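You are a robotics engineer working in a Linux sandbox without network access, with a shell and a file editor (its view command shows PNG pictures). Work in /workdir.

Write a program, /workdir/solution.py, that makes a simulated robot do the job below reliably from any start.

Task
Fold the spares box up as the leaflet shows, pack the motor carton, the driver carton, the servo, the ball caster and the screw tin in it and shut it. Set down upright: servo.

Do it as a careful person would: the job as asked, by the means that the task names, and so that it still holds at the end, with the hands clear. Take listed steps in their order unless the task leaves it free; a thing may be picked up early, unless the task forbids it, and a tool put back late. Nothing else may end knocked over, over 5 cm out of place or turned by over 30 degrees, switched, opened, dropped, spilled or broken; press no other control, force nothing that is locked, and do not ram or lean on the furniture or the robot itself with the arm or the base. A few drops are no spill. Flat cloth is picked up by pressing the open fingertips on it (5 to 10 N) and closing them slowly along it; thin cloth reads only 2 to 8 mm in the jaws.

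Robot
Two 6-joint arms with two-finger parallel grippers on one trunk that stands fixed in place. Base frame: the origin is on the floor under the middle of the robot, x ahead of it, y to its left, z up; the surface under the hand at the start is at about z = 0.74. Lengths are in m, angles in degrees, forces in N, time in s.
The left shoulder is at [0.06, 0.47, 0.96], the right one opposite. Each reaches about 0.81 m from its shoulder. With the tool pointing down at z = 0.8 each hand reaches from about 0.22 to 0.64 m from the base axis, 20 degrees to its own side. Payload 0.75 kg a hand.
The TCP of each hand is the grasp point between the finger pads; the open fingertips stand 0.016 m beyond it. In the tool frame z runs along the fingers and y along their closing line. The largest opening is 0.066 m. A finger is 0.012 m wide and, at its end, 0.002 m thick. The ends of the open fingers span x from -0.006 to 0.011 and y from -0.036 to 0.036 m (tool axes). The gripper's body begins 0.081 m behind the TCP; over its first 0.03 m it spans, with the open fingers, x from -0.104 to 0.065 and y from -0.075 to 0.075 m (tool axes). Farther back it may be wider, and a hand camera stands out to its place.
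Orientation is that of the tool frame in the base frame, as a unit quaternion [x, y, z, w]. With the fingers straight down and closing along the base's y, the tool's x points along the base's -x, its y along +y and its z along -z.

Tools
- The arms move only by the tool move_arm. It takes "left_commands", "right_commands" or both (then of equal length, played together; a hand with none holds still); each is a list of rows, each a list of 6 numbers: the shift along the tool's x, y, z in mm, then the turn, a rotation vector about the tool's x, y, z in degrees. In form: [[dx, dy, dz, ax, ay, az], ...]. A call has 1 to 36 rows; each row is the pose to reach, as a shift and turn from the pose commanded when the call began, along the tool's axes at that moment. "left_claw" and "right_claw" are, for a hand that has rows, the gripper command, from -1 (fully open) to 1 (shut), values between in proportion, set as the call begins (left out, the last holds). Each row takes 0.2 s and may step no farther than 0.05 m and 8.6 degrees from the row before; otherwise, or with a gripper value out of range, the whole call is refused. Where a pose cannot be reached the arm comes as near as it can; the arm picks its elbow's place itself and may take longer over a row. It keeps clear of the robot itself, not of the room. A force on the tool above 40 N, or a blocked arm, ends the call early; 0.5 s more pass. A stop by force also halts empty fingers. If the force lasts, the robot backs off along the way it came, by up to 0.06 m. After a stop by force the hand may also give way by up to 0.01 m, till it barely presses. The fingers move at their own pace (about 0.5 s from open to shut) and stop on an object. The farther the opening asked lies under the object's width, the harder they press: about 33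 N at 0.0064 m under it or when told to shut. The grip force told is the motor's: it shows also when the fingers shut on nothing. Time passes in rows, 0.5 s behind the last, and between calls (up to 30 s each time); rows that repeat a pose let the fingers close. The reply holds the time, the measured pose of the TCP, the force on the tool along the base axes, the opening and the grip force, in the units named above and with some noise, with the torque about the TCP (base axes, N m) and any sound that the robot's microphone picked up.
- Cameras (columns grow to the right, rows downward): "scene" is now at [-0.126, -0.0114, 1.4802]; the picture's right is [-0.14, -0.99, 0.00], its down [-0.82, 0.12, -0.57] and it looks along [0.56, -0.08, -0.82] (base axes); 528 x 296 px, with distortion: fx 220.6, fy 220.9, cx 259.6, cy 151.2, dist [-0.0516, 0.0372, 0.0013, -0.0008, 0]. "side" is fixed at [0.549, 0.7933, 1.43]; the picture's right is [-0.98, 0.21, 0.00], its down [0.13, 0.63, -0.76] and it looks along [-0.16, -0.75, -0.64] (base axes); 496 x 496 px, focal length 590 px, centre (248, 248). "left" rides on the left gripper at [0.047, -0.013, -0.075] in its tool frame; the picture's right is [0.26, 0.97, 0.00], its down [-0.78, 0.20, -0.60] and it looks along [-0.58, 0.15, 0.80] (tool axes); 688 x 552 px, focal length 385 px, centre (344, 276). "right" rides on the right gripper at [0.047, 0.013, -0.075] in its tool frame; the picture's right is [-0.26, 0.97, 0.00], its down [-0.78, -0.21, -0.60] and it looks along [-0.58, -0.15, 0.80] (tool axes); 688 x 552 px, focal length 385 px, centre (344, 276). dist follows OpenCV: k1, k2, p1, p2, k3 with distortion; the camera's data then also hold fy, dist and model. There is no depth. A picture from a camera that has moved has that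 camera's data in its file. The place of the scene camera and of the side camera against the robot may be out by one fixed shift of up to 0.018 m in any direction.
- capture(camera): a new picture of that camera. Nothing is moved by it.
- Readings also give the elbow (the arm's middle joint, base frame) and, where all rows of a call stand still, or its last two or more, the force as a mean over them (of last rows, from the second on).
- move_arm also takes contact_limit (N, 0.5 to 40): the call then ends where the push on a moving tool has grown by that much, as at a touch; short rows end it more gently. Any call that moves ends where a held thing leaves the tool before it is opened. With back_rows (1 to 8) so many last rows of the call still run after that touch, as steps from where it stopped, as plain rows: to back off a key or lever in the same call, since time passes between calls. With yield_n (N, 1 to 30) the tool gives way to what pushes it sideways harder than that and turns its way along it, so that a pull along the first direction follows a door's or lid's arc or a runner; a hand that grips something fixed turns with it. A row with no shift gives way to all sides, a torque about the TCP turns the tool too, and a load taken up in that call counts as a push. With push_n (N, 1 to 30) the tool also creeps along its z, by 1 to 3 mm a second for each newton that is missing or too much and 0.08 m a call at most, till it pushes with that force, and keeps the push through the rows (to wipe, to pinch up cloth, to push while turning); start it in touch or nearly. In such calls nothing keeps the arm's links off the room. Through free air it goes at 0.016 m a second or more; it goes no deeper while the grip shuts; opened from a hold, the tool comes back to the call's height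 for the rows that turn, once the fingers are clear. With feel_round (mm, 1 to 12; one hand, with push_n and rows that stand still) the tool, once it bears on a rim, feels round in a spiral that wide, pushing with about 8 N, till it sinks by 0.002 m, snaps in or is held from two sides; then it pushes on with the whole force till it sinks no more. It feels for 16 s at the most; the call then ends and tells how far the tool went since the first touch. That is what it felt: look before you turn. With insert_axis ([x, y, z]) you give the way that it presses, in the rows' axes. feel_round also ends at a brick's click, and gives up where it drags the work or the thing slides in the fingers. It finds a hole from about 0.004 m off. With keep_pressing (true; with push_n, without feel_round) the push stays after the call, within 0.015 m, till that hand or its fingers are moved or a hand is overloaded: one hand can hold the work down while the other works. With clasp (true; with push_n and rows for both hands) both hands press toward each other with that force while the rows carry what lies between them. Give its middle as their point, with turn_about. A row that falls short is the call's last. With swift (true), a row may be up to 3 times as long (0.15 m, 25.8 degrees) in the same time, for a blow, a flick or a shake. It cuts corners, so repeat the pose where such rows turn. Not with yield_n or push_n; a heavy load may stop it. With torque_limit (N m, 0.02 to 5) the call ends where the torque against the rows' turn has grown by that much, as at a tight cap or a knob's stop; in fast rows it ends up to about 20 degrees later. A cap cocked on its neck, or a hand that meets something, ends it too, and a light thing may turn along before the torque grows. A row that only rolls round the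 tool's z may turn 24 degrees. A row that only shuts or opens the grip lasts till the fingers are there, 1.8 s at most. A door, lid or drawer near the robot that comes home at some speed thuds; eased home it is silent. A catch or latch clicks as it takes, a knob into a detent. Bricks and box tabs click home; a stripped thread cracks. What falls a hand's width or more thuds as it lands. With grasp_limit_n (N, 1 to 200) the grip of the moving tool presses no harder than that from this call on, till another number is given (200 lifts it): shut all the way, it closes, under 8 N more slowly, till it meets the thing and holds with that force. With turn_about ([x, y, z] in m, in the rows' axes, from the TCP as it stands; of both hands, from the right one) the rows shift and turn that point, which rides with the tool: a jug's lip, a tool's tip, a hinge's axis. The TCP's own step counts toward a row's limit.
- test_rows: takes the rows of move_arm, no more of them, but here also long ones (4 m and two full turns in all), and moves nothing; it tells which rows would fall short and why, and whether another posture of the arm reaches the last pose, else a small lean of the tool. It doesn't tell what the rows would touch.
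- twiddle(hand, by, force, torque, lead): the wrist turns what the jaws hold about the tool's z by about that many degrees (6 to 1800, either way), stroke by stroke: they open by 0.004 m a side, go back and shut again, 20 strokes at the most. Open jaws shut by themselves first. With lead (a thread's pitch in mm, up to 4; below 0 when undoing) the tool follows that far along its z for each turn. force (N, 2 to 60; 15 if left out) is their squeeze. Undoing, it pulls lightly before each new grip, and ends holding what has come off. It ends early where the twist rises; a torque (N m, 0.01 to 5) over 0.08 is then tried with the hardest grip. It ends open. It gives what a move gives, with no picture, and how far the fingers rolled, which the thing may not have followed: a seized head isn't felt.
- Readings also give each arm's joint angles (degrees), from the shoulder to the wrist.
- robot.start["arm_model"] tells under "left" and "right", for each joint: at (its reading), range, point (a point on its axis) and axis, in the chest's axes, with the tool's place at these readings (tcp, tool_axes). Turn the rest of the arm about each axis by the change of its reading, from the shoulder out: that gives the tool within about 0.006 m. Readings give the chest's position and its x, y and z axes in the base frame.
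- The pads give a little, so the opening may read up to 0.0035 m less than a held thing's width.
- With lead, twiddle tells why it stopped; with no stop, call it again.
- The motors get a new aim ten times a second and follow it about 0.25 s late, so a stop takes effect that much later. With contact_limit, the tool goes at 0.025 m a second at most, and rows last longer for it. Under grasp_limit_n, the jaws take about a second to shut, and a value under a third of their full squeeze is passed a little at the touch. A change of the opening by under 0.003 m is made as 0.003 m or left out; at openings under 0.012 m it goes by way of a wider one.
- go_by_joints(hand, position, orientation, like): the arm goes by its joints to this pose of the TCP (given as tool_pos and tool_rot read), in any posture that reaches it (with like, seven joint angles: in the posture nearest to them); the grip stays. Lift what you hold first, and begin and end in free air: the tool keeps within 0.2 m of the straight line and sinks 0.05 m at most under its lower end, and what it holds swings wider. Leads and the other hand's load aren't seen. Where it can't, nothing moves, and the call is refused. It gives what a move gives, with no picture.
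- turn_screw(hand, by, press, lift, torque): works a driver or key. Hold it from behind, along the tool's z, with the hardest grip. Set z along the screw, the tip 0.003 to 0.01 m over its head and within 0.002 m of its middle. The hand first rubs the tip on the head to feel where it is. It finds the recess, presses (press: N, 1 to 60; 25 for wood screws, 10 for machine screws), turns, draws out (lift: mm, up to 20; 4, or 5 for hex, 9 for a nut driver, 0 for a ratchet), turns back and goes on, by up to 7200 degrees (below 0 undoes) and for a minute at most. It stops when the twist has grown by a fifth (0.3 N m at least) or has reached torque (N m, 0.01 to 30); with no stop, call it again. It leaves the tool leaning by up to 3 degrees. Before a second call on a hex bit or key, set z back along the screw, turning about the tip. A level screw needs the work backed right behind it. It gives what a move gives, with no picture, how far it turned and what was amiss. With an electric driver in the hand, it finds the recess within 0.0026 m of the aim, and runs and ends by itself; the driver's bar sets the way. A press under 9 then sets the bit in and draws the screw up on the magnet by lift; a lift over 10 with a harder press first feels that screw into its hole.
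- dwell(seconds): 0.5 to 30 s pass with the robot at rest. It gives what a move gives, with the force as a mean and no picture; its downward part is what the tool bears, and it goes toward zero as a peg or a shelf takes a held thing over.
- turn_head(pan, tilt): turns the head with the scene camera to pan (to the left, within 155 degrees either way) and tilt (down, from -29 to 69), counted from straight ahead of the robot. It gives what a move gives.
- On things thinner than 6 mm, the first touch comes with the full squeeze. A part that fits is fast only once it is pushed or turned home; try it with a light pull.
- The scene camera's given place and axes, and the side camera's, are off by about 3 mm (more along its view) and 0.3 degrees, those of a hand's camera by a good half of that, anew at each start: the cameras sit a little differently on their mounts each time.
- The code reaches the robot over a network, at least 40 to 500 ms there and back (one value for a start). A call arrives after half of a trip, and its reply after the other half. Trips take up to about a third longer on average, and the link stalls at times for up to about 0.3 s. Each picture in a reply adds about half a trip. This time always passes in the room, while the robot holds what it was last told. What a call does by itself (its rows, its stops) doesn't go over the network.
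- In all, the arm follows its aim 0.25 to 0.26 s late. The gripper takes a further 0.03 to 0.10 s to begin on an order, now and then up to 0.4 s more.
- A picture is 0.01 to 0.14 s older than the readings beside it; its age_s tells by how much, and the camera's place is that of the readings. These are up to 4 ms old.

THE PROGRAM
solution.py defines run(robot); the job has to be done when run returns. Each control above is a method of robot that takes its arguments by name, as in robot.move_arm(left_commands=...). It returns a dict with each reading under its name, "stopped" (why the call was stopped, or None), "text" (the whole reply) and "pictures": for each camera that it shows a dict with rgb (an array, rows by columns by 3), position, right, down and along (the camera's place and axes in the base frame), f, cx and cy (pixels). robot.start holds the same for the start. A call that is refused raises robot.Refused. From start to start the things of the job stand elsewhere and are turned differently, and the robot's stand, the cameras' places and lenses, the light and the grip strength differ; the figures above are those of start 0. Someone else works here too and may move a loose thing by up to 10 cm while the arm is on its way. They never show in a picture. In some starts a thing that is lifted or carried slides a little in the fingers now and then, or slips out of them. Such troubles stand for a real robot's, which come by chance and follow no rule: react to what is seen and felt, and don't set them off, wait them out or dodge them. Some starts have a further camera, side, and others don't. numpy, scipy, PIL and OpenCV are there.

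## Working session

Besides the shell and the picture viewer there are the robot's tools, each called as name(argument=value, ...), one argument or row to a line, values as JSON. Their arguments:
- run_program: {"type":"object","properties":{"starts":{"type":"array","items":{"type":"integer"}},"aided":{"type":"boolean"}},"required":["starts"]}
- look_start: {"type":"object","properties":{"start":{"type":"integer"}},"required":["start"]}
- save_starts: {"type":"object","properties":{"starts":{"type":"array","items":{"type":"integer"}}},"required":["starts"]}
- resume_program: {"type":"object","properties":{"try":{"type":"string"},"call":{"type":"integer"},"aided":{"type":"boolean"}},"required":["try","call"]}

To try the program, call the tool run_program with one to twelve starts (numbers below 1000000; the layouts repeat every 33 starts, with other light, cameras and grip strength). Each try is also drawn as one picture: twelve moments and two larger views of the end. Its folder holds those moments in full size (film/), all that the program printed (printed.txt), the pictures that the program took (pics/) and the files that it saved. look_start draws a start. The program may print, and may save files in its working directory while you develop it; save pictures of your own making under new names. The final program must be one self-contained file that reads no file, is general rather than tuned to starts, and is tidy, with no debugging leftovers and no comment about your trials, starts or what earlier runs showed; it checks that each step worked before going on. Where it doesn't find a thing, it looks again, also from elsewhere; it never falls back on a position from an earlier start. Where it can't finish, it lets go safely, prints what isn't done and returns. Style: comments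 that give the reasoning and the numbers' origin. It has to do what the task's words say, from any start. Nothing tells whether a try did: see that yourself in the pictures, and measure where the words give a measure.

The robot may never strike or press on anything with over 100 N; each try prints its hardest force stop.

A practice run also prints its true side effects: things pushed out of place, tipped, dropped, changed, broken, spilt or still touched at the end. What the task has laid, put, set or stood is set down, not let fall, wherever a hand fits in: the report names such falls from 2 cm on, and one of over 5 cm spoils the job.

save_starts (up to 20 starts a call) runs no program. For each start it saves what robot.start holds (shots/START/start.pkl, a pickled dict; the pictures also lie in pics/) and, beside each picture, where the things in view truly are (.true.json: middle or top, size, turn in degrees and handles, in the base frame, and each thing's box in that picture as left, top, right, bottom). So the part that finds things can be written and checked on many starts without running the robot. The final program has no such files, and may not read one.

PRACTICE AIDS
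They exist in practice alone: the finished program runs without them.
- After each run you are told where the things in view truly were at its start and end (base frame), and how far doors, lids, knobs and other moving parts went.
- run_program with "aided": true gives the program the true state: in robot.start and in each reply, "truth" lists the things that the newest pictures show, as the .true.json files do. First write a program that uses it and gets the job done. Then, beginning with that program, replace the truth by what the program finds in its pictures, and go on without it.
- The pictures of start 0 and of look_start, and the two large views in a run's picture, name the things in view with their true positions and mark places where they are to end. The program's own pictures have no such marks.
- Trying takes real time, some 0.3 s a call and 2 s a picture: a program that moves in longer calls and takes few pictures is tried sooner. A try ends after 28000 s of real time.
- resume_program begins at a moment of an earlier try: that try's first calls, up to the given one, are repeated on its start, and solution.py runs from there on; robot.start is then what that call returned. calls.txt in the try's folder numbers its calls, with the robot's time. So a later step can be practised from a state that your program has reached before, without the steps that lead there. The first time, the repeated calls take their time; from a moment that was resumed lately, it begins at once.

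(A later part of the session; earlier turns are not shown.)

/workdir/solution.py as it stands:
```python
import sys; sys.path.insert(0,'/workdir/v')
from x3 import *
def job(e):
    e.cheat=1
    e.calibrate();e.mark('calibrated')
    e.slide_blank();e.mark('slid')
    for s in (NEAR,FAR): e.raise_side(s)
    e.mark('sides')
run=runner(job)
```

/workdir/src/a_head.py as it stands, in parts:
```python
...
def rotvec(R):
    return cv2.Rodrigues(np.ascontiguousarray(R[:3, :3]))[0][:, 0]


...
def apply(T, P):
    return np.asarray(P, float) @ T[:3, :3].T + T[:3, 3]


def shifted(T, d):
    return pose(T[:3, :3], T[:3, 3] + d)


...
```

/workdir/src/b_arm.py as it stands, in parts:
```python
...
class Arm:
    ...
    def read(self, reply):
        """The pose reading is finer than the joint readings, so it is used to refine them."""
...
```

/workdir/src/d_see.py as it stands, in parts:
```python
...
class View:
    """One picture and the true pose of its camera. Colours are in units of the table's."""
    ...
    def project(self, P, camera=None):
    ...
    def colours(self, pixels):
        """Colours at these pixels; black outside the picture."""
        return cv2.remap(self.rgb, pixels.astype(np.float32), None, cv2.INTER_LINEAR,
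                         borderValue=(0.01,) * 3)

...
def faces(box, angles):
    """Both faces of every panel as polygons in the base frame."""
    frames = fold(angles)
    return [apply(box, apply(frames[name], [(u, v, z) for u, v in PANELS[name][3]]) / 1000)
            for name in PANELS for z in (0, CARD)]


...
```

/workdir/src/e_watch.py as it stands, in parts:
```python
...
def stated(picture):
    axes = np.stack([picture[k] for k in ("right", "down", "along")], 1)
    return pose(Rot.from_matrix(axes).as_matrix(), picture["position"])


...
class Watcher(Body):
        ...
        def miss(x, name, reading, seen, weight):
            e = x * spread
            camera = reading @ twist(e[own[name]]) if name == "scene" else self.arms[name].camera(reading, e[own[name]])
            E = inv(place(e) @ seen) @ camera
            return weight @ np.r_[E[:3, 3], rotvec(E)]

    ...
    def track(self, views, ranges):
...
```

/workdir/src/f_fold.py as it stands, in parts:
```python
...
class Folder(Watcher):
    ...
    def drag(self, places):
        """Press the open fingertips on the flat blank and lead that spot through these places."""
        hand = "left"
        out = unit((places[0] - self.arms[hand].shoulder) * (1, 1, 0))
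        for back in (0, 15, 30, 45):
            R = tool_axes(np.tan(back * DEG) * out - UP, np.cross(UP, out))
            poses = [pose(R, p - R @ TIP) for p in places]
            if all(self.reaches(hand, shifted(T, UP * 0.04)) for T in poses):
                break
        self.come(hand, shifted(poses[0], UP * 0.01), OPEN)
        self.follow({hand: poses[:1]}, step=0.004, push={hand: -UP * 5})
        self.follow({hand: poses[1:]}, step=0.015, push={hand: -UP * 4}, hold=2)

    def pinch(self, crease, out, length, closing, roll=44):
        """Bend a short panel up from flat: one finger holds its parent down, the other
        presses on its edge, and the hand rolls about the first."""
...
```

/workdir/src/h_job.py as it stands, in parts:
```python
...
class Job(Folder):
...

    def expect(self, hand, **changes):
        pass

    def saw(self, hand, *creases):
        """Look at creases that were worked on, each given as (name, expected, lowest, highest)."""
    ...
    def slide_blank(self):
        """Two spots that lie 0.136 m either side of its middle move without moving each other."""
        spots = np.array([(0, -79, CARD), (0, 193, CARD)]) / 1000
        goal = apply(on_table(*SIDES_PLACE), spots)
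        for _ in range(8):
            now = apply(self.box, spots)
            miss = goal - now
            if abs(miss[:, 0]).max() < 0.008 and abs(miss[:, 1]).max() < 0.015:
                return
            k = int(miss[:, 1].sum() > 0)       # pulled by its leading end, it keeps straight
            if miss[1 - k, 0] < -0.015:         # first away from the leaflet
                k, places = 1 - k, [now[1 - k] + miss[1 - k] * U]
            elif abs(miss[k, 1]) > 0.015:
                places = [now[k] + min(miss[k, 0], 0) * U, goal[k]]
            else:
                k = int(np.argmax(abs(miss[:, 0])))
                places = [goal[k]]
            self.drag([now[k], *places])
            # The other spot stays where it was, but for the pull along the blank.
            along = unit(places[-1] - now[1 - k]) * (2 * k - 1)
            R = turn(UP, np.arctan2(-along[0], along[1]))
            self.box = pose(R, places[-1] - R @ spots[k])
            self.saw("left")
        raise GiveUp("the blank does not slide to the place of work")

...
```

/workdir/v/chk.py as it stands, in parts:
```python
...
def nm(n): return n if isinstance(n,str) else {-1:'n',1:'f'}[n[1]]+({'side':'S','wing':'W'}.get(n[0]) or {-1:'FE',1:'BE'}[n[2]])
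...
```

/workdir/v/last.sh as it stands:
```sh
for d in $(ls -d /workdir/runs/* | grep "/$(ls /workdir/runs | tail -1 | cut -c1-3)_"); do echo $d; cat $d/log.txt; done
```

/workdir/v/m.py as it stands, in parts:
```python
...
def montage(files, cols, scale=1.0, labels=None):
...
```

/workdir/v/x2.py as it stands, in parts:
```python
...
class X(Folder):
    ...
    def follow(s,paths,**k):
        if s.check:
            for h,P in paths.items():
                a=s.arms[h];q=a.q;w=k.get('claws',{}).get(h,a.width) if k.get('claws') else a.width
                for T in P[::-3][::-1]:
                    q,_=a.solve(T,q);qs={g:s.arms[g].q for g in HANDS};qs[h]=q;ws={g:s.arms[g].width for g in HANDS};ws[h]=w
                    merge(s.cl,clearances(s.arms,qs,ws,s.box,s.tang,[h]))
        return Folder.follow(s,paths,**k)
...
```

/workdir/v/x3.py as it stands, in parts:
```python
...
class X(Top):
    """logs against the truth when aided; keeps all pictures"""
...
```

View /workdir/pics/t.png

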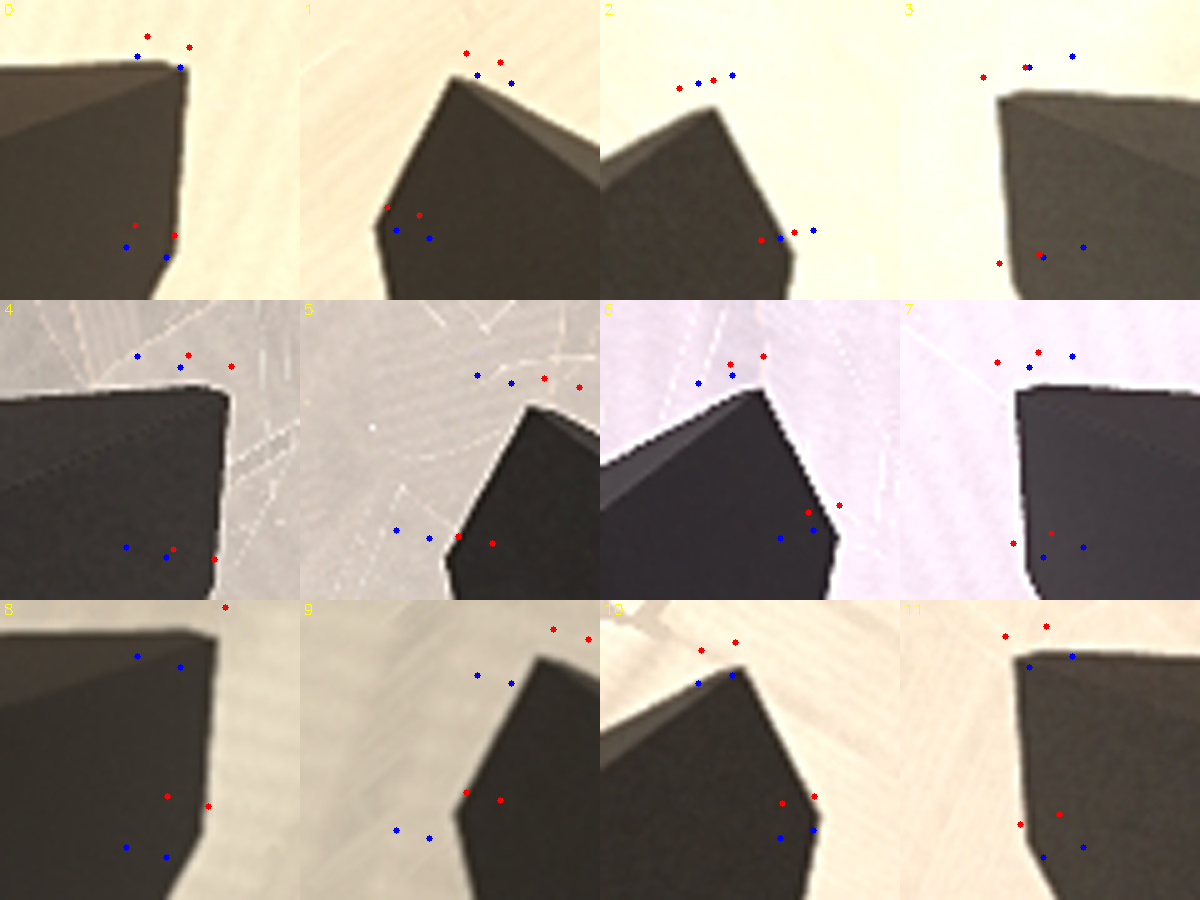

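```bash
cd /workdir; python - <<'E'
s=open('src/f_fold.py').read()
s=s.replace('''        self.follow({hand: poses[1:]}, step=0.015, push={hand: -UP * 4}, hold=2)
''','''        self.follow({hand: poses[1:]}, step=0.015, push={hand: -UP * 4}, hold=2)
        short = (places[-1] - apply(self.arms[hand].now, TIP)) * (1, 1, 0)      # the table's friction
        self.follow({hand: [shifted(poses[-1], np.clip(short, -0.015, 0.015))]}, onward=True, push={hand: -UP * 4})
''')
open('src/f_fold.py','w').write(s)
s=open('src/h_job.py').read()
s=s.replace("abs(miss[:, 0]).max() < 0.008 and abs(miss[:, 1]).max() < 0.015","abs(miss[:, 0]).max() < 0.011 and abs(miss[:, 1]).max() < 0.015")
s=s.replace('''    def expect(self, hand, **changes):
        pass

''','')
open('src/h_job.py','w').write(s)
E
cat v/lay.py v/t_ground.py v/m.py; python - <<'E'
import json
t=json.load(open('/workdir/shots/3/pics/000_scene.true.json'))
for x in t['things']:
    if not x['name'].startswith('spares box '): print(x)
E
```

```text
import sys,json,glob,pickle; sys.path.insert(0,'/workdir/v')
from flat import *
from m import montage
res=0.003
X,Y=np.meshgrid(np.arange(0.80,0.15,-res),np.arange(0.62,-0.42,-res),indexing='ij')
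px=lambda P:np.c_[(0.62-P[:,1])/res,(0.80-P[:,0])/res]
ims=[];H={}
for s in range(33):
    st=pickle.load(open(f'shots/{s}/start.pkl','rb'));p=st['pictures'].get('side',st['pictures']['scene'])
    im=np.nan_to_num(samp(p['rgb'].astype(np.float32),project(p,np.stack([X,Y,X*0+.74],-1)))).astype(np.uint8)[...,::-1].copy()
    th={}
    for f in glob.glob(f'shots/{s}/pics/*.true.json'):
        for t in json.load(open(f))['things']: th[t['name']]=t
    for n,t in th.items():
        if 'handles' in t: H[n]=1
    o=outline()+[0.42,0.15]
    cv2.polylines(im,[px(o).astype(np.int32)],True,(0,255,0),1)
    ims.append(im)
    print(s,'side' in st['pictures'],th['spares box']['centre'][:2],th['spares box']['yaw'],' '.join('%s(%.2f,%.2f)'%(n[:3] if n!='screw tin' else 'tin',*th[n]['centre'][:2]) for n in ('motor carton','driver carton','servo','ball caster','screw tin') if n in th))
print(H.keys())
cv2.imwrite('pics/lay.png',montage(ims[:30],5,1.0))
from x3 import *
from m import montage
ims=[]
for d in sys.argv[1:]:
    d='runs/'+d
    M=pickle.load(open(d+'/marks.pkl','rb'));e=X.__new__(X);e.__dict__.update(M[min(M)]);S=pickle.load(open(d+'/shots.pkl','rb'))
    s=[s for s in S if s['cam']=='scene' and s['n']<=min(M)][-1];v=View(s['pic'],s['camera']);c=v.colours(v.project(GRID))
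    ims.append(np.ascontiguousarray(np.clip(c[::-1,::-1,::-1]*[60,80,100],0,255).astype(np.uint8)))
    for x,y in ((.65,-.3),(.28,-.3),(.4,-.255),(.68,.15),(.72,.1),(.4,.1),(.84,.3),(.84,-.2),(.4,.55),(.7,.55)): k=lookup(c,np.array([[x,y,0]]))[0];print((x,y),'%.2f %.2f'%(k[1],np.log(k[2]/k[0])),end='  ')
    print()
cv2.imwrite('pics/t.png',montage(ims,3,1.9))
import sys, cv2, numpy as np
def montage(files, cols, scale=1.0, labels=None):
    ims=[cv2.imread(f) if isinstance(f,str) else f for f in files]
    ims=[cv2.resize(i,None,fx=scale,fy=scale,interpolation=cv2.INTER_AREA if scale<1 else cv2.INTER_CUBIC) for i in ims]
    h=max(i.shape[0] for i in ims); w=max(i.shape[1] for i in ims)
    rows=(len(ims)+cols-1)//cols
    out=np.zeros((rows*h,cols*w,3),np.uint8)
    for k,i in enumerate(ims):
        r,c=divmod(k,cols); out[r*h:r*h+i.shape[0],c*w:c*w+i.shape[1]]=i
        lab=labels[k] if labels else (files[k].split('/')[-1][:-4] if isinstance(files[k],str) else str(k))
        cv2.putText(out,str(lab),(c*w+3,r*h+14),cv2.FONT_HERSHEY_SIMPLEX,0.5,(0,255,255),1)
    return out
if __name__=='__main__':
    out,cols,scale=sys.argv[1],int(sys.argv[2]),float(sys.argv[3])
    cv2.imwrite(out,montage(sys.argv[4:],cols,scale))
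{'name': 'spares box', 'centre': [0.398, 0.08, 0.741], 'size': [0.183, 0.153, 0.003], 'yaw': 22.0, 'tilt': 0, 'foot_top_z': [0.74, 0.743], 'box': [176, 148, 238, 205]}
{'name': 'motor carton', 'centre': [0.649, -0.155, 0.755], 'size': [0.07, 0.03, 0.03], 'yaw': 26.0, 'tilt': 0, 'foot_top_z': [0.74, 0.77], 'box': [250, 105, 265, 122]}
{'name': 'driver carton', 'centre': [0.488, -0.167, 0.749], 'size': [0.055, 0.042, 0.018], 'yaw': 162.0, 'tilt': 0, 'foot_top_z': [0.74, 0.758], 'box': [262, 135, 275, 150]}
{'name': 'servo', 'centre': [0.308, -0.098, 0.755], 'size': [0.054, 0.02, 0.031], 'yaw': -99.0, 'tilt': 0, 'foot_top_z': [0.74, 0.771], 'box': [252, 180, 269, 190]}
{'name': 'ball caster', 'centre': [0.373, -0.154, 0.751], 'size': [0.046, 0.026, 0.022], 'yaw': -132.0, 'tilt': 0, 'foot_top_z': [0.74, 0.762], 'box': [265, 164, 278, 173]}
{'name': 'screw tin', 'centre': [0.305, -0.167, 0.75], 'size': [0.042, 0.042, 0.02], 'yaw': -6.0, 'tilt': 0, 'foot_top_z': [0.74, 0.76], 'box': [274, 176, 286, 190]}
```

run_program(
  starts=[20,25,30],
  aided=true,
)

```text
start 20: the program ran to its end; ended at 451 s after 249 calls; force stops 0; side effects: none; picture: runs/049_start20/film.png
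truly, at the start (base frame, m): spares box middle [0.472, 0.04, 0.741], turned -3.0 degrees; motor carton middle [0.562, -0.17, 0.755], turned -73.0 degrees; spares box inside top [0.472, 0.042, 0.743], turned -3.0 degrees; driver carton middle [0.668, -0.192, 0.749], turned 0.0 degrees; servo middle [0.438, -0.186, 0.755], turned -21.0 degrees; ball caster middle [0.37, -0.187, 0.751], turned -179.0 degrees; screw tin middle [0.3, -0.182, 0.75], turned -163.0 degrees; red lead middle [0.455, -0.282, 0.743]; orange lead middle [0.455, -0.327, 0.743]; red plug middle [0.331, -0.28, 0.746], turned -90.0 degrees; orange plug middle [0.331, -0.325, 0.746], turned -90.0 degrees; yellow lead middle [0.455, -0.372, 0.743]; yellow plug middle [0.331, -0.37, 0.746], turned -90.0 degrees; green lead middle [0.455, -0.417, 0.743]; green plug middle [0.331, -0.415, 0.746], turned -90.0 degrees; red plug middle [0.579, -0.28, 0.746], turned -90.0 degrees
truly, at the end (base frame, m): spares box middle [0.37, 0.179, 0.741], turned 4.0 degrees; motor carton middle [0.562, -0.17, 0.755], turned -73.0 degrees; spares box inside top [0.37, 0.181, 0.743], turned 4.0 degrees; driver carton middle [0.668, -0.192, 0.749], turned 0.0 degrees; servo middle [0.438, -0.186, 0.755], turned -21.0 degrees; ball caster middle [0.37, -0.187, 0.751], turned -179.0 degrees; screw tin middle [0.3, -0.182, 0.75], turned -163.0 degrees; spares box lid middle [0.357, 0.372, 0.742], turned to -0.0 degrees (shut 90.0, open 0.0); spares box left lid wing middle [0.253, 0.368, 0.742], turned to 0.5 degrees (shut 90.0, open 0.0); spares box lid flap middle [0.352, 0.461, 0.742], turned to 0.9 degrees (shut 90.0, open 0.0); spares box left back ear middle [0.275, 0.271, 0.765], turned to 16.4 degrees (shut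 90.0, open 0.0); green plug middle [0.331, -0.415, 0.746], turned -90.0 degrees; yellow plug middle [0.331, -0.37, 0.746], turned -90.0 degrees; spares box back wall middle [0.363, 0.278, 0.742], turned to 0.0 degrees (shut 90.0, open 0.0); spares box right lid wing middle [0.461, 0.381, 0.742], turned to 1.4 degrees (shut 90.0, open 0.0); spares box right back ear middle [0.465, 0.28, 0.766], turned to 32.2 degrees (shut 90.0, open 0.0)
truly, parts that move: spares box lid flap turns from 90 (shut) to 0 (open) degrees: 0 at the start, 0 to 1 on the way, 0.9 at the end; spares box back wall turns from 90 (shut) to 0 (open) degrees: -0 at the start, -8 to 3.1 on the way, 0 at the end; spares box left back ear turns from 90 (shut) to 0 (open) degrees: 0 at the start, 0 to 48.8 on the way, 16.4 at the end; spares box lid turns from 90 (shut) to 0 (open) degrees: 0 at the start, -0.1 to 7.2 on the way, -0 at the end; spares box left lid wing turns from 90 (shut) to 0 (open) degrees: 0 at the start, 0 to 0.6 on the way, 0.5 at the end; spares box left side turns from 90 (shut) to 0 (open) degrees: 0 at the start, -0.1 to 133.1 on the way, 78.6 at the end; spares box right lid wing turns from 90 (shut) to 0 (open) degrees: 0 at the start, 0 to 1.7 on the way, 1.4 at the end; spares box right back ear turns from 90 (shut) to 0 (open) degrees: 0 at the start, 0 to 65 on the way, 32.2 at the end
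stopped: stopped in row 2 (left hand): the held thing left the tool; the commanded pose is now the measured one
stopped: stopped in row 2 (left hand): the held thing left the tool; the commanded pose is now the measured one

start 25: the program ran to its end; ended at 209 s after 164 calls; force stops 0; side effects: none; picture: runs/049_start25/film.png
truly, at the start (base frame, m): spares box middle [0.391, 0.063, 0.741], turned -27.0 degrees; motor carton middle [0.595, -0.227, 0.755], turned 42.0 degrees; spares box inside top [0.391, 0.064, 0.743], turned -27.0 degrees; driver carton middle [0.313, -0.236, 0.749], turned -15.0 degrees; servo middle [0.553, -0.144, 0.755], turned -54.0 degrees; ball caster middle [0.507, -0.235, 0.751], turned 51.0 degrees; screw tin middle [0.353, -0.162, 0.75], turned 46.0 degrees; spares box left side middle [0.288, 0.114, 0.741], turned to 0.0 degrees (shut 90.0, open 0.0); red lead middle [0.455, -0.332, 0.743]; spares box front wall middle [0.346, -0.026, 0.741], turned to -0.0 degrees (shut 90.0, open 0.0); spares box left front ear middle [0.243, 0.023, 0.741], turned to -0.0 degrees (shut 90.0, open 0.0); spares box back wall middle [0.435, 0.151, 0.741], turned to -0.0 degrees (shut 90.0, open 0.0); spares box wall top middle [0.334, -0.049, 0.741], turned to -0.0 degrees (shut 90.0, open 0.0); orange lead middle [0.455, -0.377, 0.743]; spares box left back ear middle [0.333, 0.202, 0.741], turned to 0.0 degrees (shut 90.0, open 0.0); red plug middle [0.331, -0.33, 0.746], turned -90.0 degrees
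truly, at the end (base frame, m): spares box middle [0.382, 0.169, 0.742], turned -2.0 degrees; motor carton middle [0.595, -0.227, 0.755], turned 42.0 degrees; spares box inside top [0.382, 0.171, 0.743], turned -2.0 degrees; driver carton middle [0.313, -0.236, 0.749], turned -15.0 degrees; servo middle [0.553, -0.144, 0.755], turned -54.0 degrees; ball caster middle [0.507, -0.235, 0.751], turned 51.0 degrees; screw tin middle [0.353, -0.162, 0.75], turned 46.0 degrees; green plug middle [0.331, -0.465, 0.746], turned -90.0 degrees; spares box left lid wing middle [0.285, 0.37, 0.742], turned to 0.6 degrees (shut 90.0, open 0.0); spares box lid middle [0.389, 0.363, 0.741], turned to 0.0 degrees (shut 90.0, open 0.0); yellow plug middle [0.331, -0.42, 0.746], turned -90.0 degrees; spares box lid flap middle [0.393, 0.452, 0.742], turned to 0.5 degrees (shut 90.0, open 0.0); orange plug middle [0.331, -0.375, 0.746], turned -90.0 degrees; spares box left back ear middle [0.272, 0.273, 0.742], turned to 0.2 degrees (shut 90.0, open 0.0); green lead middle [0.455, -0.467, 0.743]; spares box back wall middle [0.386, 0.269, 0.742], turned to -0.0 degrees (shut 90.0, open 0.0)
truly, parts that move: spares box left side turns from 90 (shut) to 0 (open) degrees: 0 at the start, 0 to 0.2 on the way, 0.2 at the end; spares box front wall turns from 90 (shut) to 0 (open) degrees: -0 at the start, -0 to 0.1 on the way, 0 at the end; spares box left front ear turns from 90 (shut) to 0 (open) degrees: -0 at the start, -0 to 0.1 on the way, 0.1 at the end; spares box back wall turns from 90 (shut) to 0 (open) degrees: -0 at the start, -0.1 to -0 on the way, -0 at the end; spares box wall top turns from 90 (shut) to 0 (open) degrees: -0 at the start, -0 to 0.2 on the way, 0.2 at the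 end; spares box left back ear turns from 90 (shut) to 0 (open) degrees: 0 at the start, 0 to 0.2 on the way, 0.2 at the end; spares box right front ear turns from 90 (shut) to 0 (open) degrees: -0 at the start, -0 to 0.1 on the way, 0.1 at the end; spares box left lid wing turns from 90 (shut) to 0 (open) degrees: 0 at the start, 0 to 0.6 on the way, 0.6 at the end

start 30: the program ran to its end; ended at 249 s after 164 calls; force stops 0; side effects: none; picture: runs/049_start30/film.png
truly, at the start (base frame, m): spares box middle [0.416, -0.039, 0.741], turned 6.0 degrees; motor carton middle [0.556, -0.265, 0.755], turned 115.0 degrees; spares box inside top [0.416, -0.037, 0.743], turned 6.0 degrees; driver carton middle [0.462, -0.276, 0.749], turned 13.0 degrees; servo middle [0.66, -0.171, 0.755], turned 114.0 degrees; ball caster middle [0.66, -0.259, 0.751], turned 177.0 degrees; screw tin middle [0.301, -0.25, 0.75], turned -87.0 degrees; red plug middle [0.331, -0.38, 0.746], turned -90.0 degrees; orange plug middle [0.331, -0.425, 0.746], turned -90.0 degrees; red lead middle [0.455, -0.382, 0.743]; yellow plug middle [0.331, -0.47, 0.746], turned -90.0 degrees; orange lead middle [0.455, -0.427, 0.743]; green plug middle [0.331, -0.515, 0.746], turned -90.0 degrees; yellow lead middle [0.455, -0.472, 0.743]; spares box left back ear middle [0.293, 0.048, 0.741], turned to 0.0 degrees (shut 90.0, open 0.0); spares box inner wall middle [0.431, -0.189, 0.741], turned to 0.0 degrees (shut 90.0, open 0.0)
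truly, at the end (base frame, m): spares box middle [0.394, 0.171, 0.742], turned 2.0 degrees; motor carton middle [0.556, -0.265, 0.755], turned 115.0 degrees; spares box inside top [0.394, 0.173, 0.743], turned 2.0 degrees; driver carton middle [0.462, -0.276, 0.749], turned 13.0 degrees; servo middle [0.66, -0.171, 0.755], turned 114.0 degrees; ball caster middle [0.66, -0.259, 0.751], turned 177.0 degrees; screw tin middle [0.301, -0.25, 0.75], turned -87.0 degrees; green plug middle [0.331, -0.515, 0.746], turned -90.0 degrees; yellow plug middle [0.331, -0.47, 0.746], turned -90.0 degrees; spares box left lid wing middle [0.284, 0.364, 0.742], turned to 0.6 degrees (shut 90.0, open 0.0); orange plug middle [0.331, -0.425, 0.746], turned -90.0 degrees; spares box lid middle [0.388, 0.364, 0.741], turned to 0.0 degrees (shut 90.0, open 0.0); spares box lid flap middle [0.385, 0.454, 0.742], turned to 0.4 degrees (shut 90.0, open 0.0); red plug middle [0.331, -0.38, 0.746], turned -90.0 degrees; green lead middle [0.455, -0.517, 0.743]; yellow lead middle [0.455, -0.472, 0.743]
truly, parts that move: spares box left back ear turns from 90 (shut) to 0 (open) degrees: 0 at the start, 0 to 0 on the way, 0 at the end; spares box inner wall turns from 90 (shut) to 0 (open) degrees: 0 at the start, 0 to 0.1 on the way, 0.1 at the end; spares box left front ear turns from 90 (shut) to 0 (open) degrees: -0 at the start, -0 to 0.1 on the way, 0.1 at the end; spares box back wall turns from 90 (shut) to 0 (open) degrees: -0 at the start, -0.1 to -0 on the way, -0 at the end; spares box lid turns from 90 (shut) to 0 (open) degrees: 0 at the start, 0 to 0.1 on the way, 0 at the end; spares box right back ear turns from 90 (shut) to 0 (open) degrees: 0 at the start, 0 to 0 on the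 way, 0 at the end; spares box left lid wing turns from 90 (shut) to 0 (open) degrees: 0 at the start, 0 to 0.6 on the way, 0.6 at the end; spares box right lid wing turns from 90 (shut) to 0 (open) degrees: 0 at the start, 0 to 0.4 on the way, 0.4 at the end
```

```bash
cd /workdir; sh v/last.sh | cut -c1-200
```

```text
/workdir/runs/049_start20
76 calib s0.6 l3.7 l5.2 l2.3 l2.8 l1.6 l1.8 l2.7 l2.9 l1.9 l3.3 l1.7 r2.3 r3.2 r2.2 r2.2 r2.3 r2.7 r2.0 r2.4 r2.1 r1.9 r2.0 err(0.5 -0.4 0.1) t99
78 MARK calibrated t101
89 look err(0.6 -0.1 -0.5)  (0.409 0.040 -7)
100 look err(1.6 0.3 0.3)  (0.384 0.155 -4)
111 look err(0.7 0.4 -0.5)  (0.379 0.171 -3)
122 look err(0.5 -0.0 -0.5)  (0.392 0.168 -2)
133 look err(1.4 0.4 0.0)  (0.382 0.170 -2)
133 MARK slid t176
139 down [-116.2   66.2    2.5] [-116.2  131.9   -0.2] (0.380 0.170 -2) 
140 shut [-115.    69.1    2.4] [-115.2  127.9   -0.3] (0.381 0.171 -2) 
143 pinched (0.381 0.171 -2) tip[-115, 90, 21] F[-7, 14, 24] w54.7 nBE=49
144 # stopped in row 2 (left hand): the held thing left the tool; the commanded pose is now the measured one
150 look err(0.9 0.1 0.3) nS=-0/-0 nBE=23/21 (0.383 0.167 -2)
156 ear grip (0.383 0.167 -2) tip[-115, 96, 5] F[0, 0, 0] w38.2 nBE=21
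158 tipped (0.382 0.166 -2) tip[-101, 96, 22] F[-13, 6, 12] w38.2 nS=54
166 look err(-0.1 0.3 -0.2) nS=28/27 nBE=20/20 (0.385 0.166 -2)
172 ear grip (0.388 0.196 17) tip[-109, 96, 4] F[-2, 2, 0] w2.2 nBE=20 nS=86
174 tipped (0.398 0.185 12 t3) tip[-95, 96, 16] F[-9, 4, 11] w4.2 flap=1 back=-6 nBE=8 lid=5 nS=133 nFE=-2 front=2
181 look err(1.7 -0.5 0.2) nS=80/79 nBE=-0/16 (0.390 0.177 8)
188 down [114.3  66.2   3.1] [114.4 131.9   0.4] (0.388 0.178 9) back=0 nBE=16 lid=-0 nS=79 fW=1 nFE=-1 front=-0
189 shut [114.3  67.2   3.2] [114.4 127.3   0.6] (0.388 0.178 9) 
192 pinched (0.388 0.178 9) tip[114, 89, 22] F[-13, 13, 23] w55.0 fBE=49
193 # stopped in row 2 (left hand): the held thing left the tool; the commanded pose is now the measured one
199 look err(1.7 0.4 -0.4) fS=-1/0 fBE=21/21 (0.391 0.174 8)
206 ear grip (0.391 0.175 7) tip[116, 97, 4] F[0, 0, 0] w38.2 fBE=21
208 tipped (0.388 0.173 9) tip[101, 98, 19] F[5, -2, 6] w38.2 fBE=12 fS=52
216 look err(3.0 -0.1 0.1) fS=15/25 fBE=9/16 (0.385 0.176 8)
222 down [115.1  66.2   3.2] [115.2 131.8   0.5] (0.383 0.177 8 t11) back=3 lid=1 fBE=16 fS=11
223 shut [115.3  67.6   3.2] [115.5 123.7   0.5] (0.383 0.177 8 t11) 
226 pinched (0.383 0.177 8 t11) tip[115, 87, 20] F[-14, 15, 22] w49.4 fBE=65
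233 look err(1.3 -0.0 -0.6) fS=17/19 fBE=32/32 (0.385 0.171 8)
240 ear grip (0.382 0.173 7) tip[110, 95, 4] F[5, -3, 0] w37.0 back=-0 fBE=31 fS=19
242 tipped (0.378 0.176 5 t1) tip[100, 95, 19] F[0, 0, 11] w36.2 back=-2 fBE=32 fS=72
249 look err(11.6 -1.0 2.2) fS=77/36 fBE=5/32 (0.382 0.179 6)
249 MARK sides t431
249 END t431
/workdir/runs/049_start25
74 calib s0.6 l4.8 l5.4 l1.9 l1.4 l1.7 l2.2 l2.5 l3.3 l3.6 l2.0 l2.1 r2.6 r2.6 r2.4 r2.0 r1.4 r3.2 r3.8 r3.2 r2.7 r1.2 r4.5 err(-1.4 -0.5 0.5) t84
76 MARK calibrated t86
87 look err(1.3 1.5 -0.9)  (0.332 0.165 -19)
98 look err(1.4 1.5 -0.6)  (0.324 0.183 -19)
109 look err(1.5 0.7 -0.4)  (0.391 0.163 -12)
120 look err(2.5 1.0 -0.3)  (0.357 0.172 -10)
131 look err(1.0 0.9 -0.7)  (0.393 0.165 -6)
142 look err(2.4 0.7 -0.1)  (0.372 0.170 -5)
153 look err(1.3 0.1 -0.3)  (0.392 0.165 -3)
164 look err(1.3 0.6 -0.7)  (0.381 0.170 -2)
Traceback (most recent call last):
  File "/workdir/v/x3.py", line 72, in run
    try: f(e)
         ~^^^
  File "solution.py", line 6, in job
    e.slide_blank();e.mark('slid')
    ~~~~~~~~~~~~~^^
  File "/workdir/src/h_job.py", line 36, in slide_blank
    raise GiveUp("the blank does not slide to the place of work")
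dev.GiveUp: the blank does not slide to the place of work

164 END t191
/workdir/runs/049_start30
74 calib s0.2 l4.2 l3.9 l2.0 l2.4 l2.6 l1.7 l2.0 l1.5 l2.0 l2.4 l1.6 r3.1 r5.4 r2.4 r3.5 r3.6 r2.5 r2.4 r6.1 r2.1 r5.7 r2.5 err(2.0 -1.8 -0.3) t94
76 MARK calibrated t96
87 look err(0.3 -0.8 0.5)  (0.383 -0.039 4)
98 look err(-1.9 0.4 0.1)  (0.406 0.151 6)
109 look err(-1.4 -1.1 0.4)  (0.383 0.149 5)
120 look err(-1.5 -0.7 0.6)  (0.397 0.168 3)
131 look err(-1.1 -0.8 0.5)  (0.383 0.170 3)
142 look err(-1.1 -0.6 0.6)  (0.397 0.170 2)
153 look err(-0.9 -0.1 0.8)  (0.384 0.168 3)
164 look err(-1.0 -0.3 0.2)  (0.396 0.169 2)
Traceback (most recent call last):
  File "/workdir/v/x3.py", line 72, in run
    try: f(e)
         ~^^^
  File "solution.py", line 6, in job
    e.slide_blank();e.mark('slid')
    ~~~~~~~~~~~~~^^
  File "/workdir/src/h_job.py", line 36, in slide_blank
    raise GiveUp("the blank does not slide to the place of work")
dev.GiveUp: the blank does not slide to the place of work

164 END t212
```

```bash
cd /workdir; cat > v/t_look.py <<'E'
"""replay looks: python v/t_look.py RUN n1 n2 ... (n = call number of the look's scene picture); no n: all, no picture"""
from x3 import *
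from m import montage
def load(run):
    d='runs/'+run;S=pickle.load(open(d+'/shots.pkl','rb'));M=pickle.load(open(d+'/marks.pkl','rb'))
    e=X.__new__(X);e.__dict__.update(M[min(M)]);return e,S
def draw(v,pic,box,ang,k=2):
    im=cv2.resize(pic['rgb'][...,::-1],None,fx=k,fy=k,interpolation=cv2.INTER_CUBIC)
    for P in faces(box,ang)[1::2]: cv2.polylines(im,[np.round(((v.project(P)+.5)*k-.5)*8).astype(np.int32)],True,(0,0,255),1,cv2.LINE_AA,3)
    return im
if __name__=='__main__':
    e,S=load(sys.argv[1]);ns=list(map(int,sys.argv[2:]));ims=[]
    for i,s in enumerate(S):
        if 'ranges' not in s or (ns and s['n'] not in ns): continue
        ss=([S[i-1]] if s['hand'] else [])+[s]
        V_=[View(x['pic'],x['camera'].copy(),*([(0.0005,0.02*DEG)] if x['cam']=='scene' else [])) for x in ss]
        e.box,e.angles=s['box'],dict(s['angles']);t=time.time();B,A=e.track(V_,s['ranges'])
        d=inv(s['gauge']@s['tbox'])@B
        print(s['n'],'err(%.1f %.1f %.1f)'%(*d[:2,3]*1000,rotvec(d)[2]/DEG),' '.join('%s=%.0f>%.0f/%.0f'%(nm(k),s['angles'][k],v,s['ang'].get(k,-99)) for k,v in A.items() if k in s['ranges'] or abs(v-s['ang'].get(k,v))>2.5),'t%.1f'%(time.time()-t))
        if ns:
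            for v,x in zip(V_,ss):
                if x['cam']=='scene':
                    im=draw(v,x['pic'],B,A,4);c=(v.project(apply(B,[0,.05,0]))*4).astype(int);ims.append(im[max(c[1]-276,0):c[1]+276,max(c[0]-344,0):c[0]+344])
                else: ims.append(draw(v,x['pic'],B,A,1))
    if ns: cv2.imwrite('pics/t.png',montage(ims,2,1))
E
python v/t_look.py 049_start20 216 249
```

```text
216 err(3.0 -0.1 0.1) fS=24>15/25 fBE=21>9/16 t0.6
249 err(11.6 -1.0 2.2) fS=33>77/36 fBE=32>5/32 t0.6
```

View /workdir/pics/t.png

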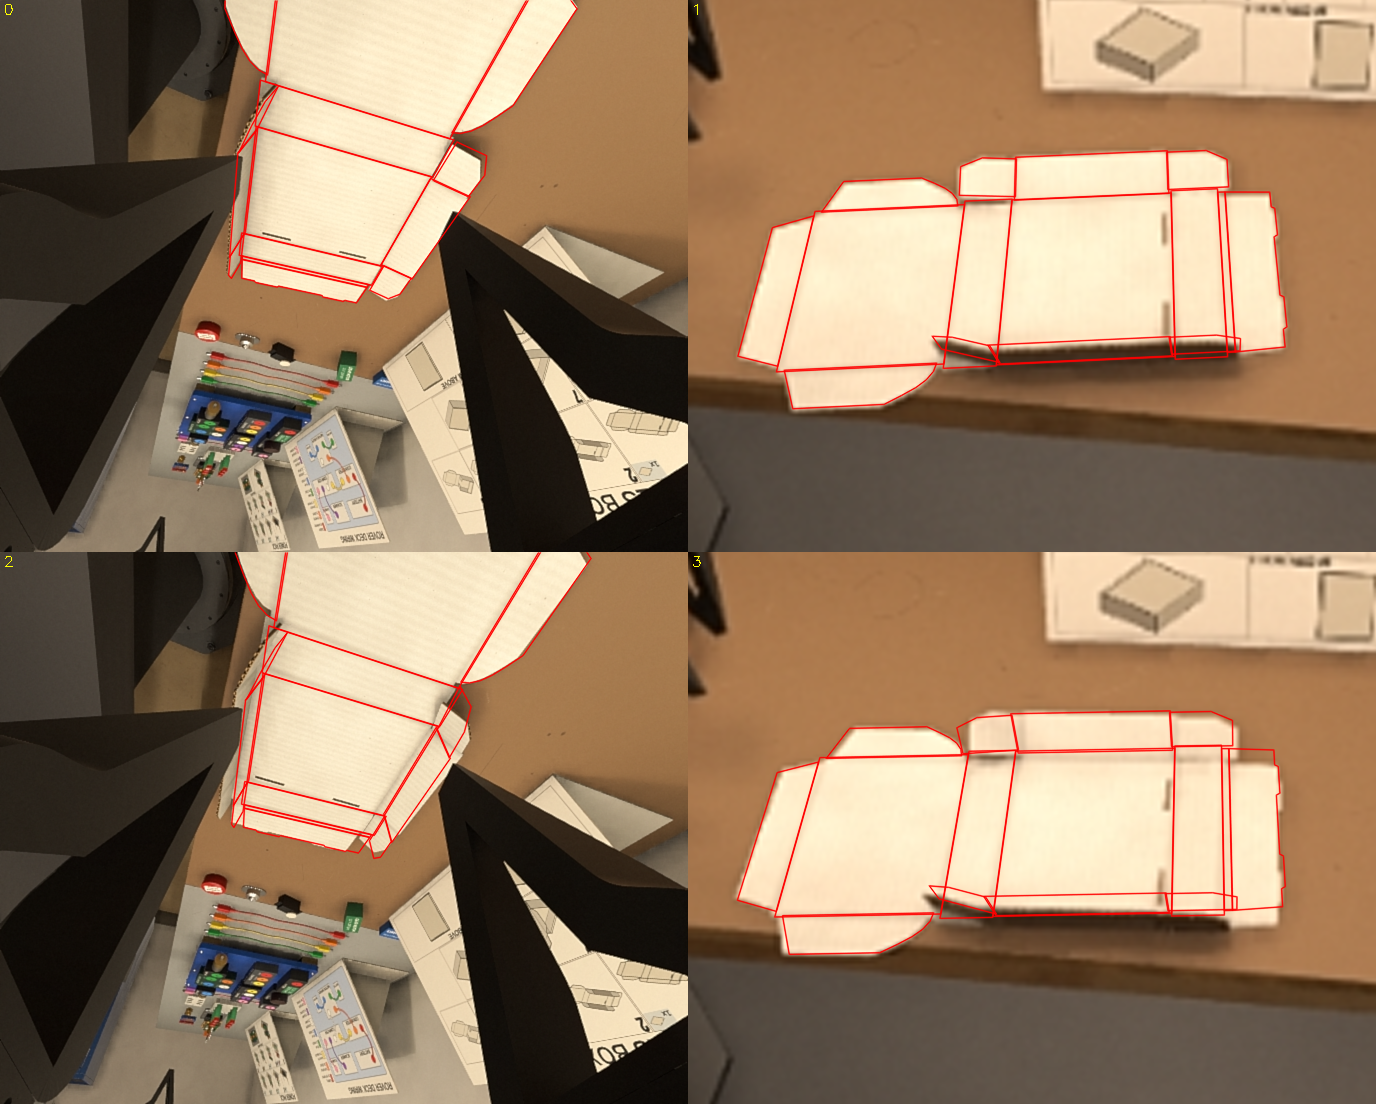

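```bash
cd /workdir; cat v/t_items0.py; cat > v/t_items1.py <<'E'
from x3 import *
from m import montage
import json
IT=('motor carton','driver carton','servo','ball caster','screw tin')
ims=[]
for n in map(int,sys.argv[1:]):
    st=pickle.load(open('shots/%d/start.pkl'%n,'rb'));p=st['pictures']['scene'];v=View(p,stated(p))
    G=np.stack(np.meshgrid(np.arange(.78,.2,-.002),np.arange(.12,-.42,-.002),[TABLE],indexing='ij'),-1)[:,:,0]
    c=v.colours(v.project(G));ims.append(np.clip(c[...,::-1]*[60,80,100],0,255).astype(np.uint8))
cv2.imwrite('pics/t.png',montage(ims,5,1))
E
python v/t_items1.py 0 1 2 3 4 5 6 7 8 9 10 11 12 13 14
```

```text
from x3 import *
from m import montage
ims=[]
IT=('motor carton','driver carton','servo','ball caster','screw tin')
for d in sys.argv[1:]:
    d='runs/'+d
    M=pickle.load(open(d+'/marks.pkl','rb'));S=[s for s in pickle.load(open(d+'/shots.pkl','rb')) if s['n']>min(M)]
    for s,n in zip(S,IT):
        v=View(s['pic'],s['camera']);t=s['things'][n];c=v.project(apply(s['gauge'],t['centre'])).astype(int)
        im=cv2.copyMakeBorder(s['pic']['rgb'][...,::-1],90,90,90,90,0)[c[1]:c[1]+180,c[0]:c[0]+180];ims.append(im)
        if d.endswith('20'): print(t)
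cv2.imwrite('pics/t.png',montage(ims,5,1.8))
```

View /workdir/pics/t.png

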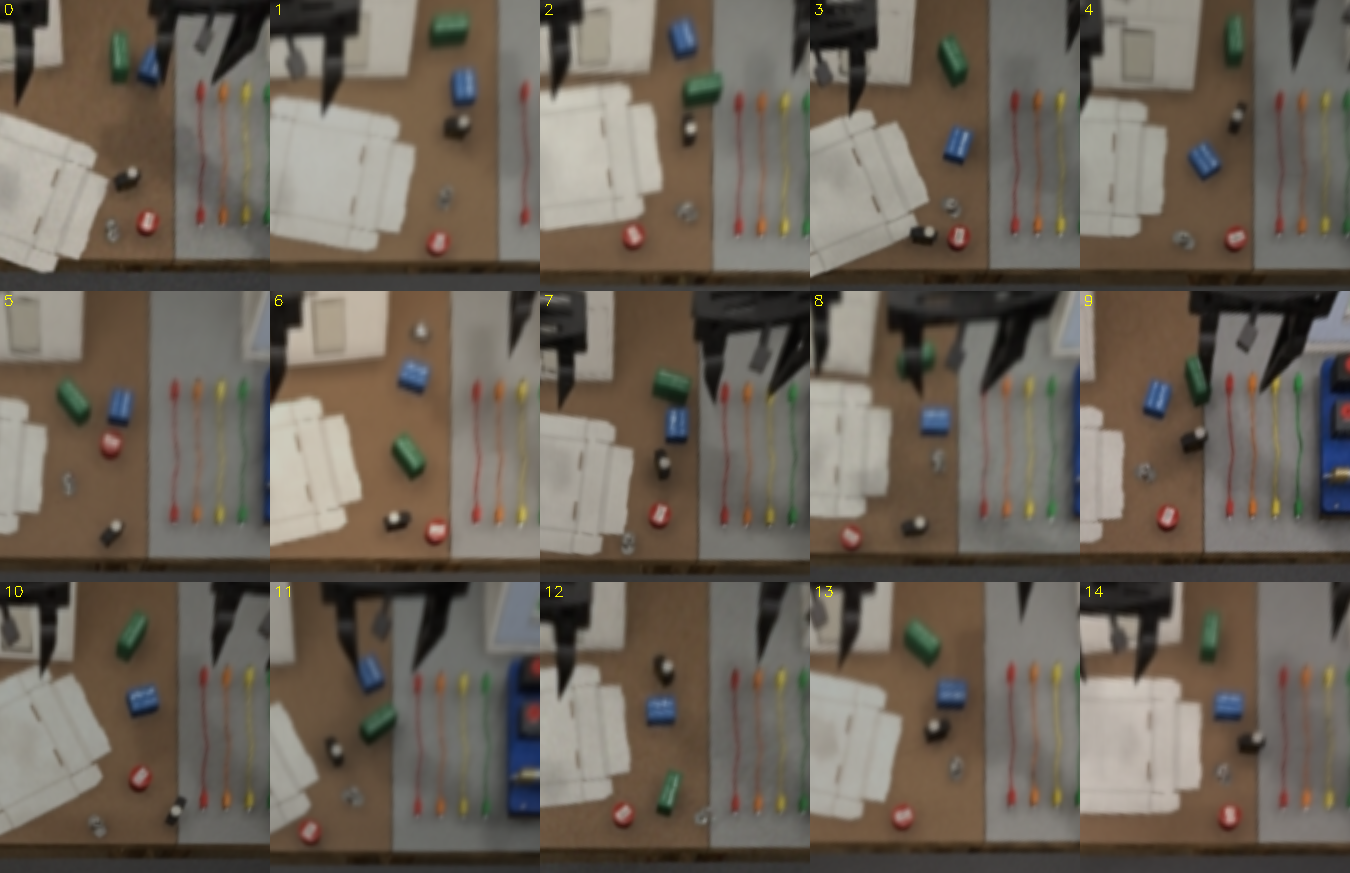

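```bash
cd /workdir; ls runs | grep 047; python v/t_items0.py 047_start20 047_start29 $(ls runs | grep 047 | grep -v -e start20 -e start29); grep -n "def pack" -A45 runs/041_start15/solution.py | head -80
```

```text
047_start11
047_start20
047_start29
{'name': 'motor carton', 'centre': [0.562, -0.17, 0.755], 'size': [0.07, 0.03, 0.03], 'yaw': -73.0, 'tilt': 0, 'foot_top_z': [0.74, 0.77]}
{'name': 'driver carton', 'centre': [0.668, -0.192, 0.749], 'size': [0.055, 0.042, 0.018], 'yaw': 0.0, 'tilt': 0, 'foot_top_z': [0.74, 0.758]}
{'name': 'servo', 'centre': [0.438, -0.186, 0.755], 'size': [0.054, 0.02, 0.031], 'yaw': -21.0, 'tilt': 0, 'foot_top_z': [0.74, 0.771]}
{'name': 'ball caster', 'centre': [0.37, -0.187, 0.751], 'size': [0.046, 0.026, 0.022], 'yaw': -179.0, 'tilt': 0, 'foot_top_z': [0.74, 0.762]}
5:def pack(e,name):
6-    t=e.things[name];c=np.array(t['centre']);a=t['yaw']*DEG;L=np.array([np.cos(a),np.sin(a),0]);w=t['size'][1]
7-    arm=e.arms['right']
8-    if name=='screw tin': L=unit((c-arm.shoulder)*[1,1,0])
9-    if L@(c-arm.shoulder)<0: L=-L
10-    I=pose(np.stack([np.cross(L,UP),L,UP],1),[*c[:2],TABLE])
11-    R=tool_axes(lean(0,-15),-U);G=pose(R,np.array([0,2,0.006*1000])/1000-R@TIP)
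12-    if arm.posture(I@G)[5]>150*DEG or arm.posture(I@G)[5]<-150*DEG: R=tool_axes(lean(0,-15),U);G=pose(R,np.array([0,2,6])/1000-R@TIP)
13-    e.come('right',I@G,min(OPEN,w+0.022));e.follow({'right':[I@G]},claws={'right':0},hold=6,grasp_limit_n=14);e.note('got '+name,'right')
14-    e.rise('right');T=e.box@pose(None,[*np.divide(SL[name],1000),0.0035])@G
15-    e.follow({'right':[shifted(T,UP*0.1)]},step=0.04);e.follow({'right':[shifted(T,UP*0.01)]},step=0.02);e.follow({'right':[T]},step=0.005,hold=2)
16-    e.grip('right',w+0.009,grasp_limit_n=200);e.rise('right');e.note('put '+name,'right')
17-def job(e):
18-    e.tang.update(back=37);e.tang['wing',1]=86;e.look();e.note('start');e.take_front('right');e.carry('right',(0.38,0.06,-6));e.grip('right',0.04);e.park('right');e.look()
19-    e.crease_flap();e.park('left');e.done('flap',CH);e.cap('side')
20-    e.take_front('right');e.carry('right',(0.36,0.0,0));e.grip('right',0.04);e.park('right');e.look()
21-    st=json.load(open('/workdir/shots/15/pics/000_scene.true.json'))
22-    for t in st['things']:
23-        if t['name'] in SL: e.things[t['name']]=t
24-    for n in SL: pack(e,n)
25-    e.park('right');e.done('packed',CH);e.cap('side')
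26-    e.take_front('right');e.carry('right',(0.38,0.05,-6))
27-    e.shut();e.done('shut',CH);e.park('right');e.park('left');e.take(e.robot.dwell(seconds=20));e.done('end');e.cap('side')
28-import json
29-run=runner(job)
```

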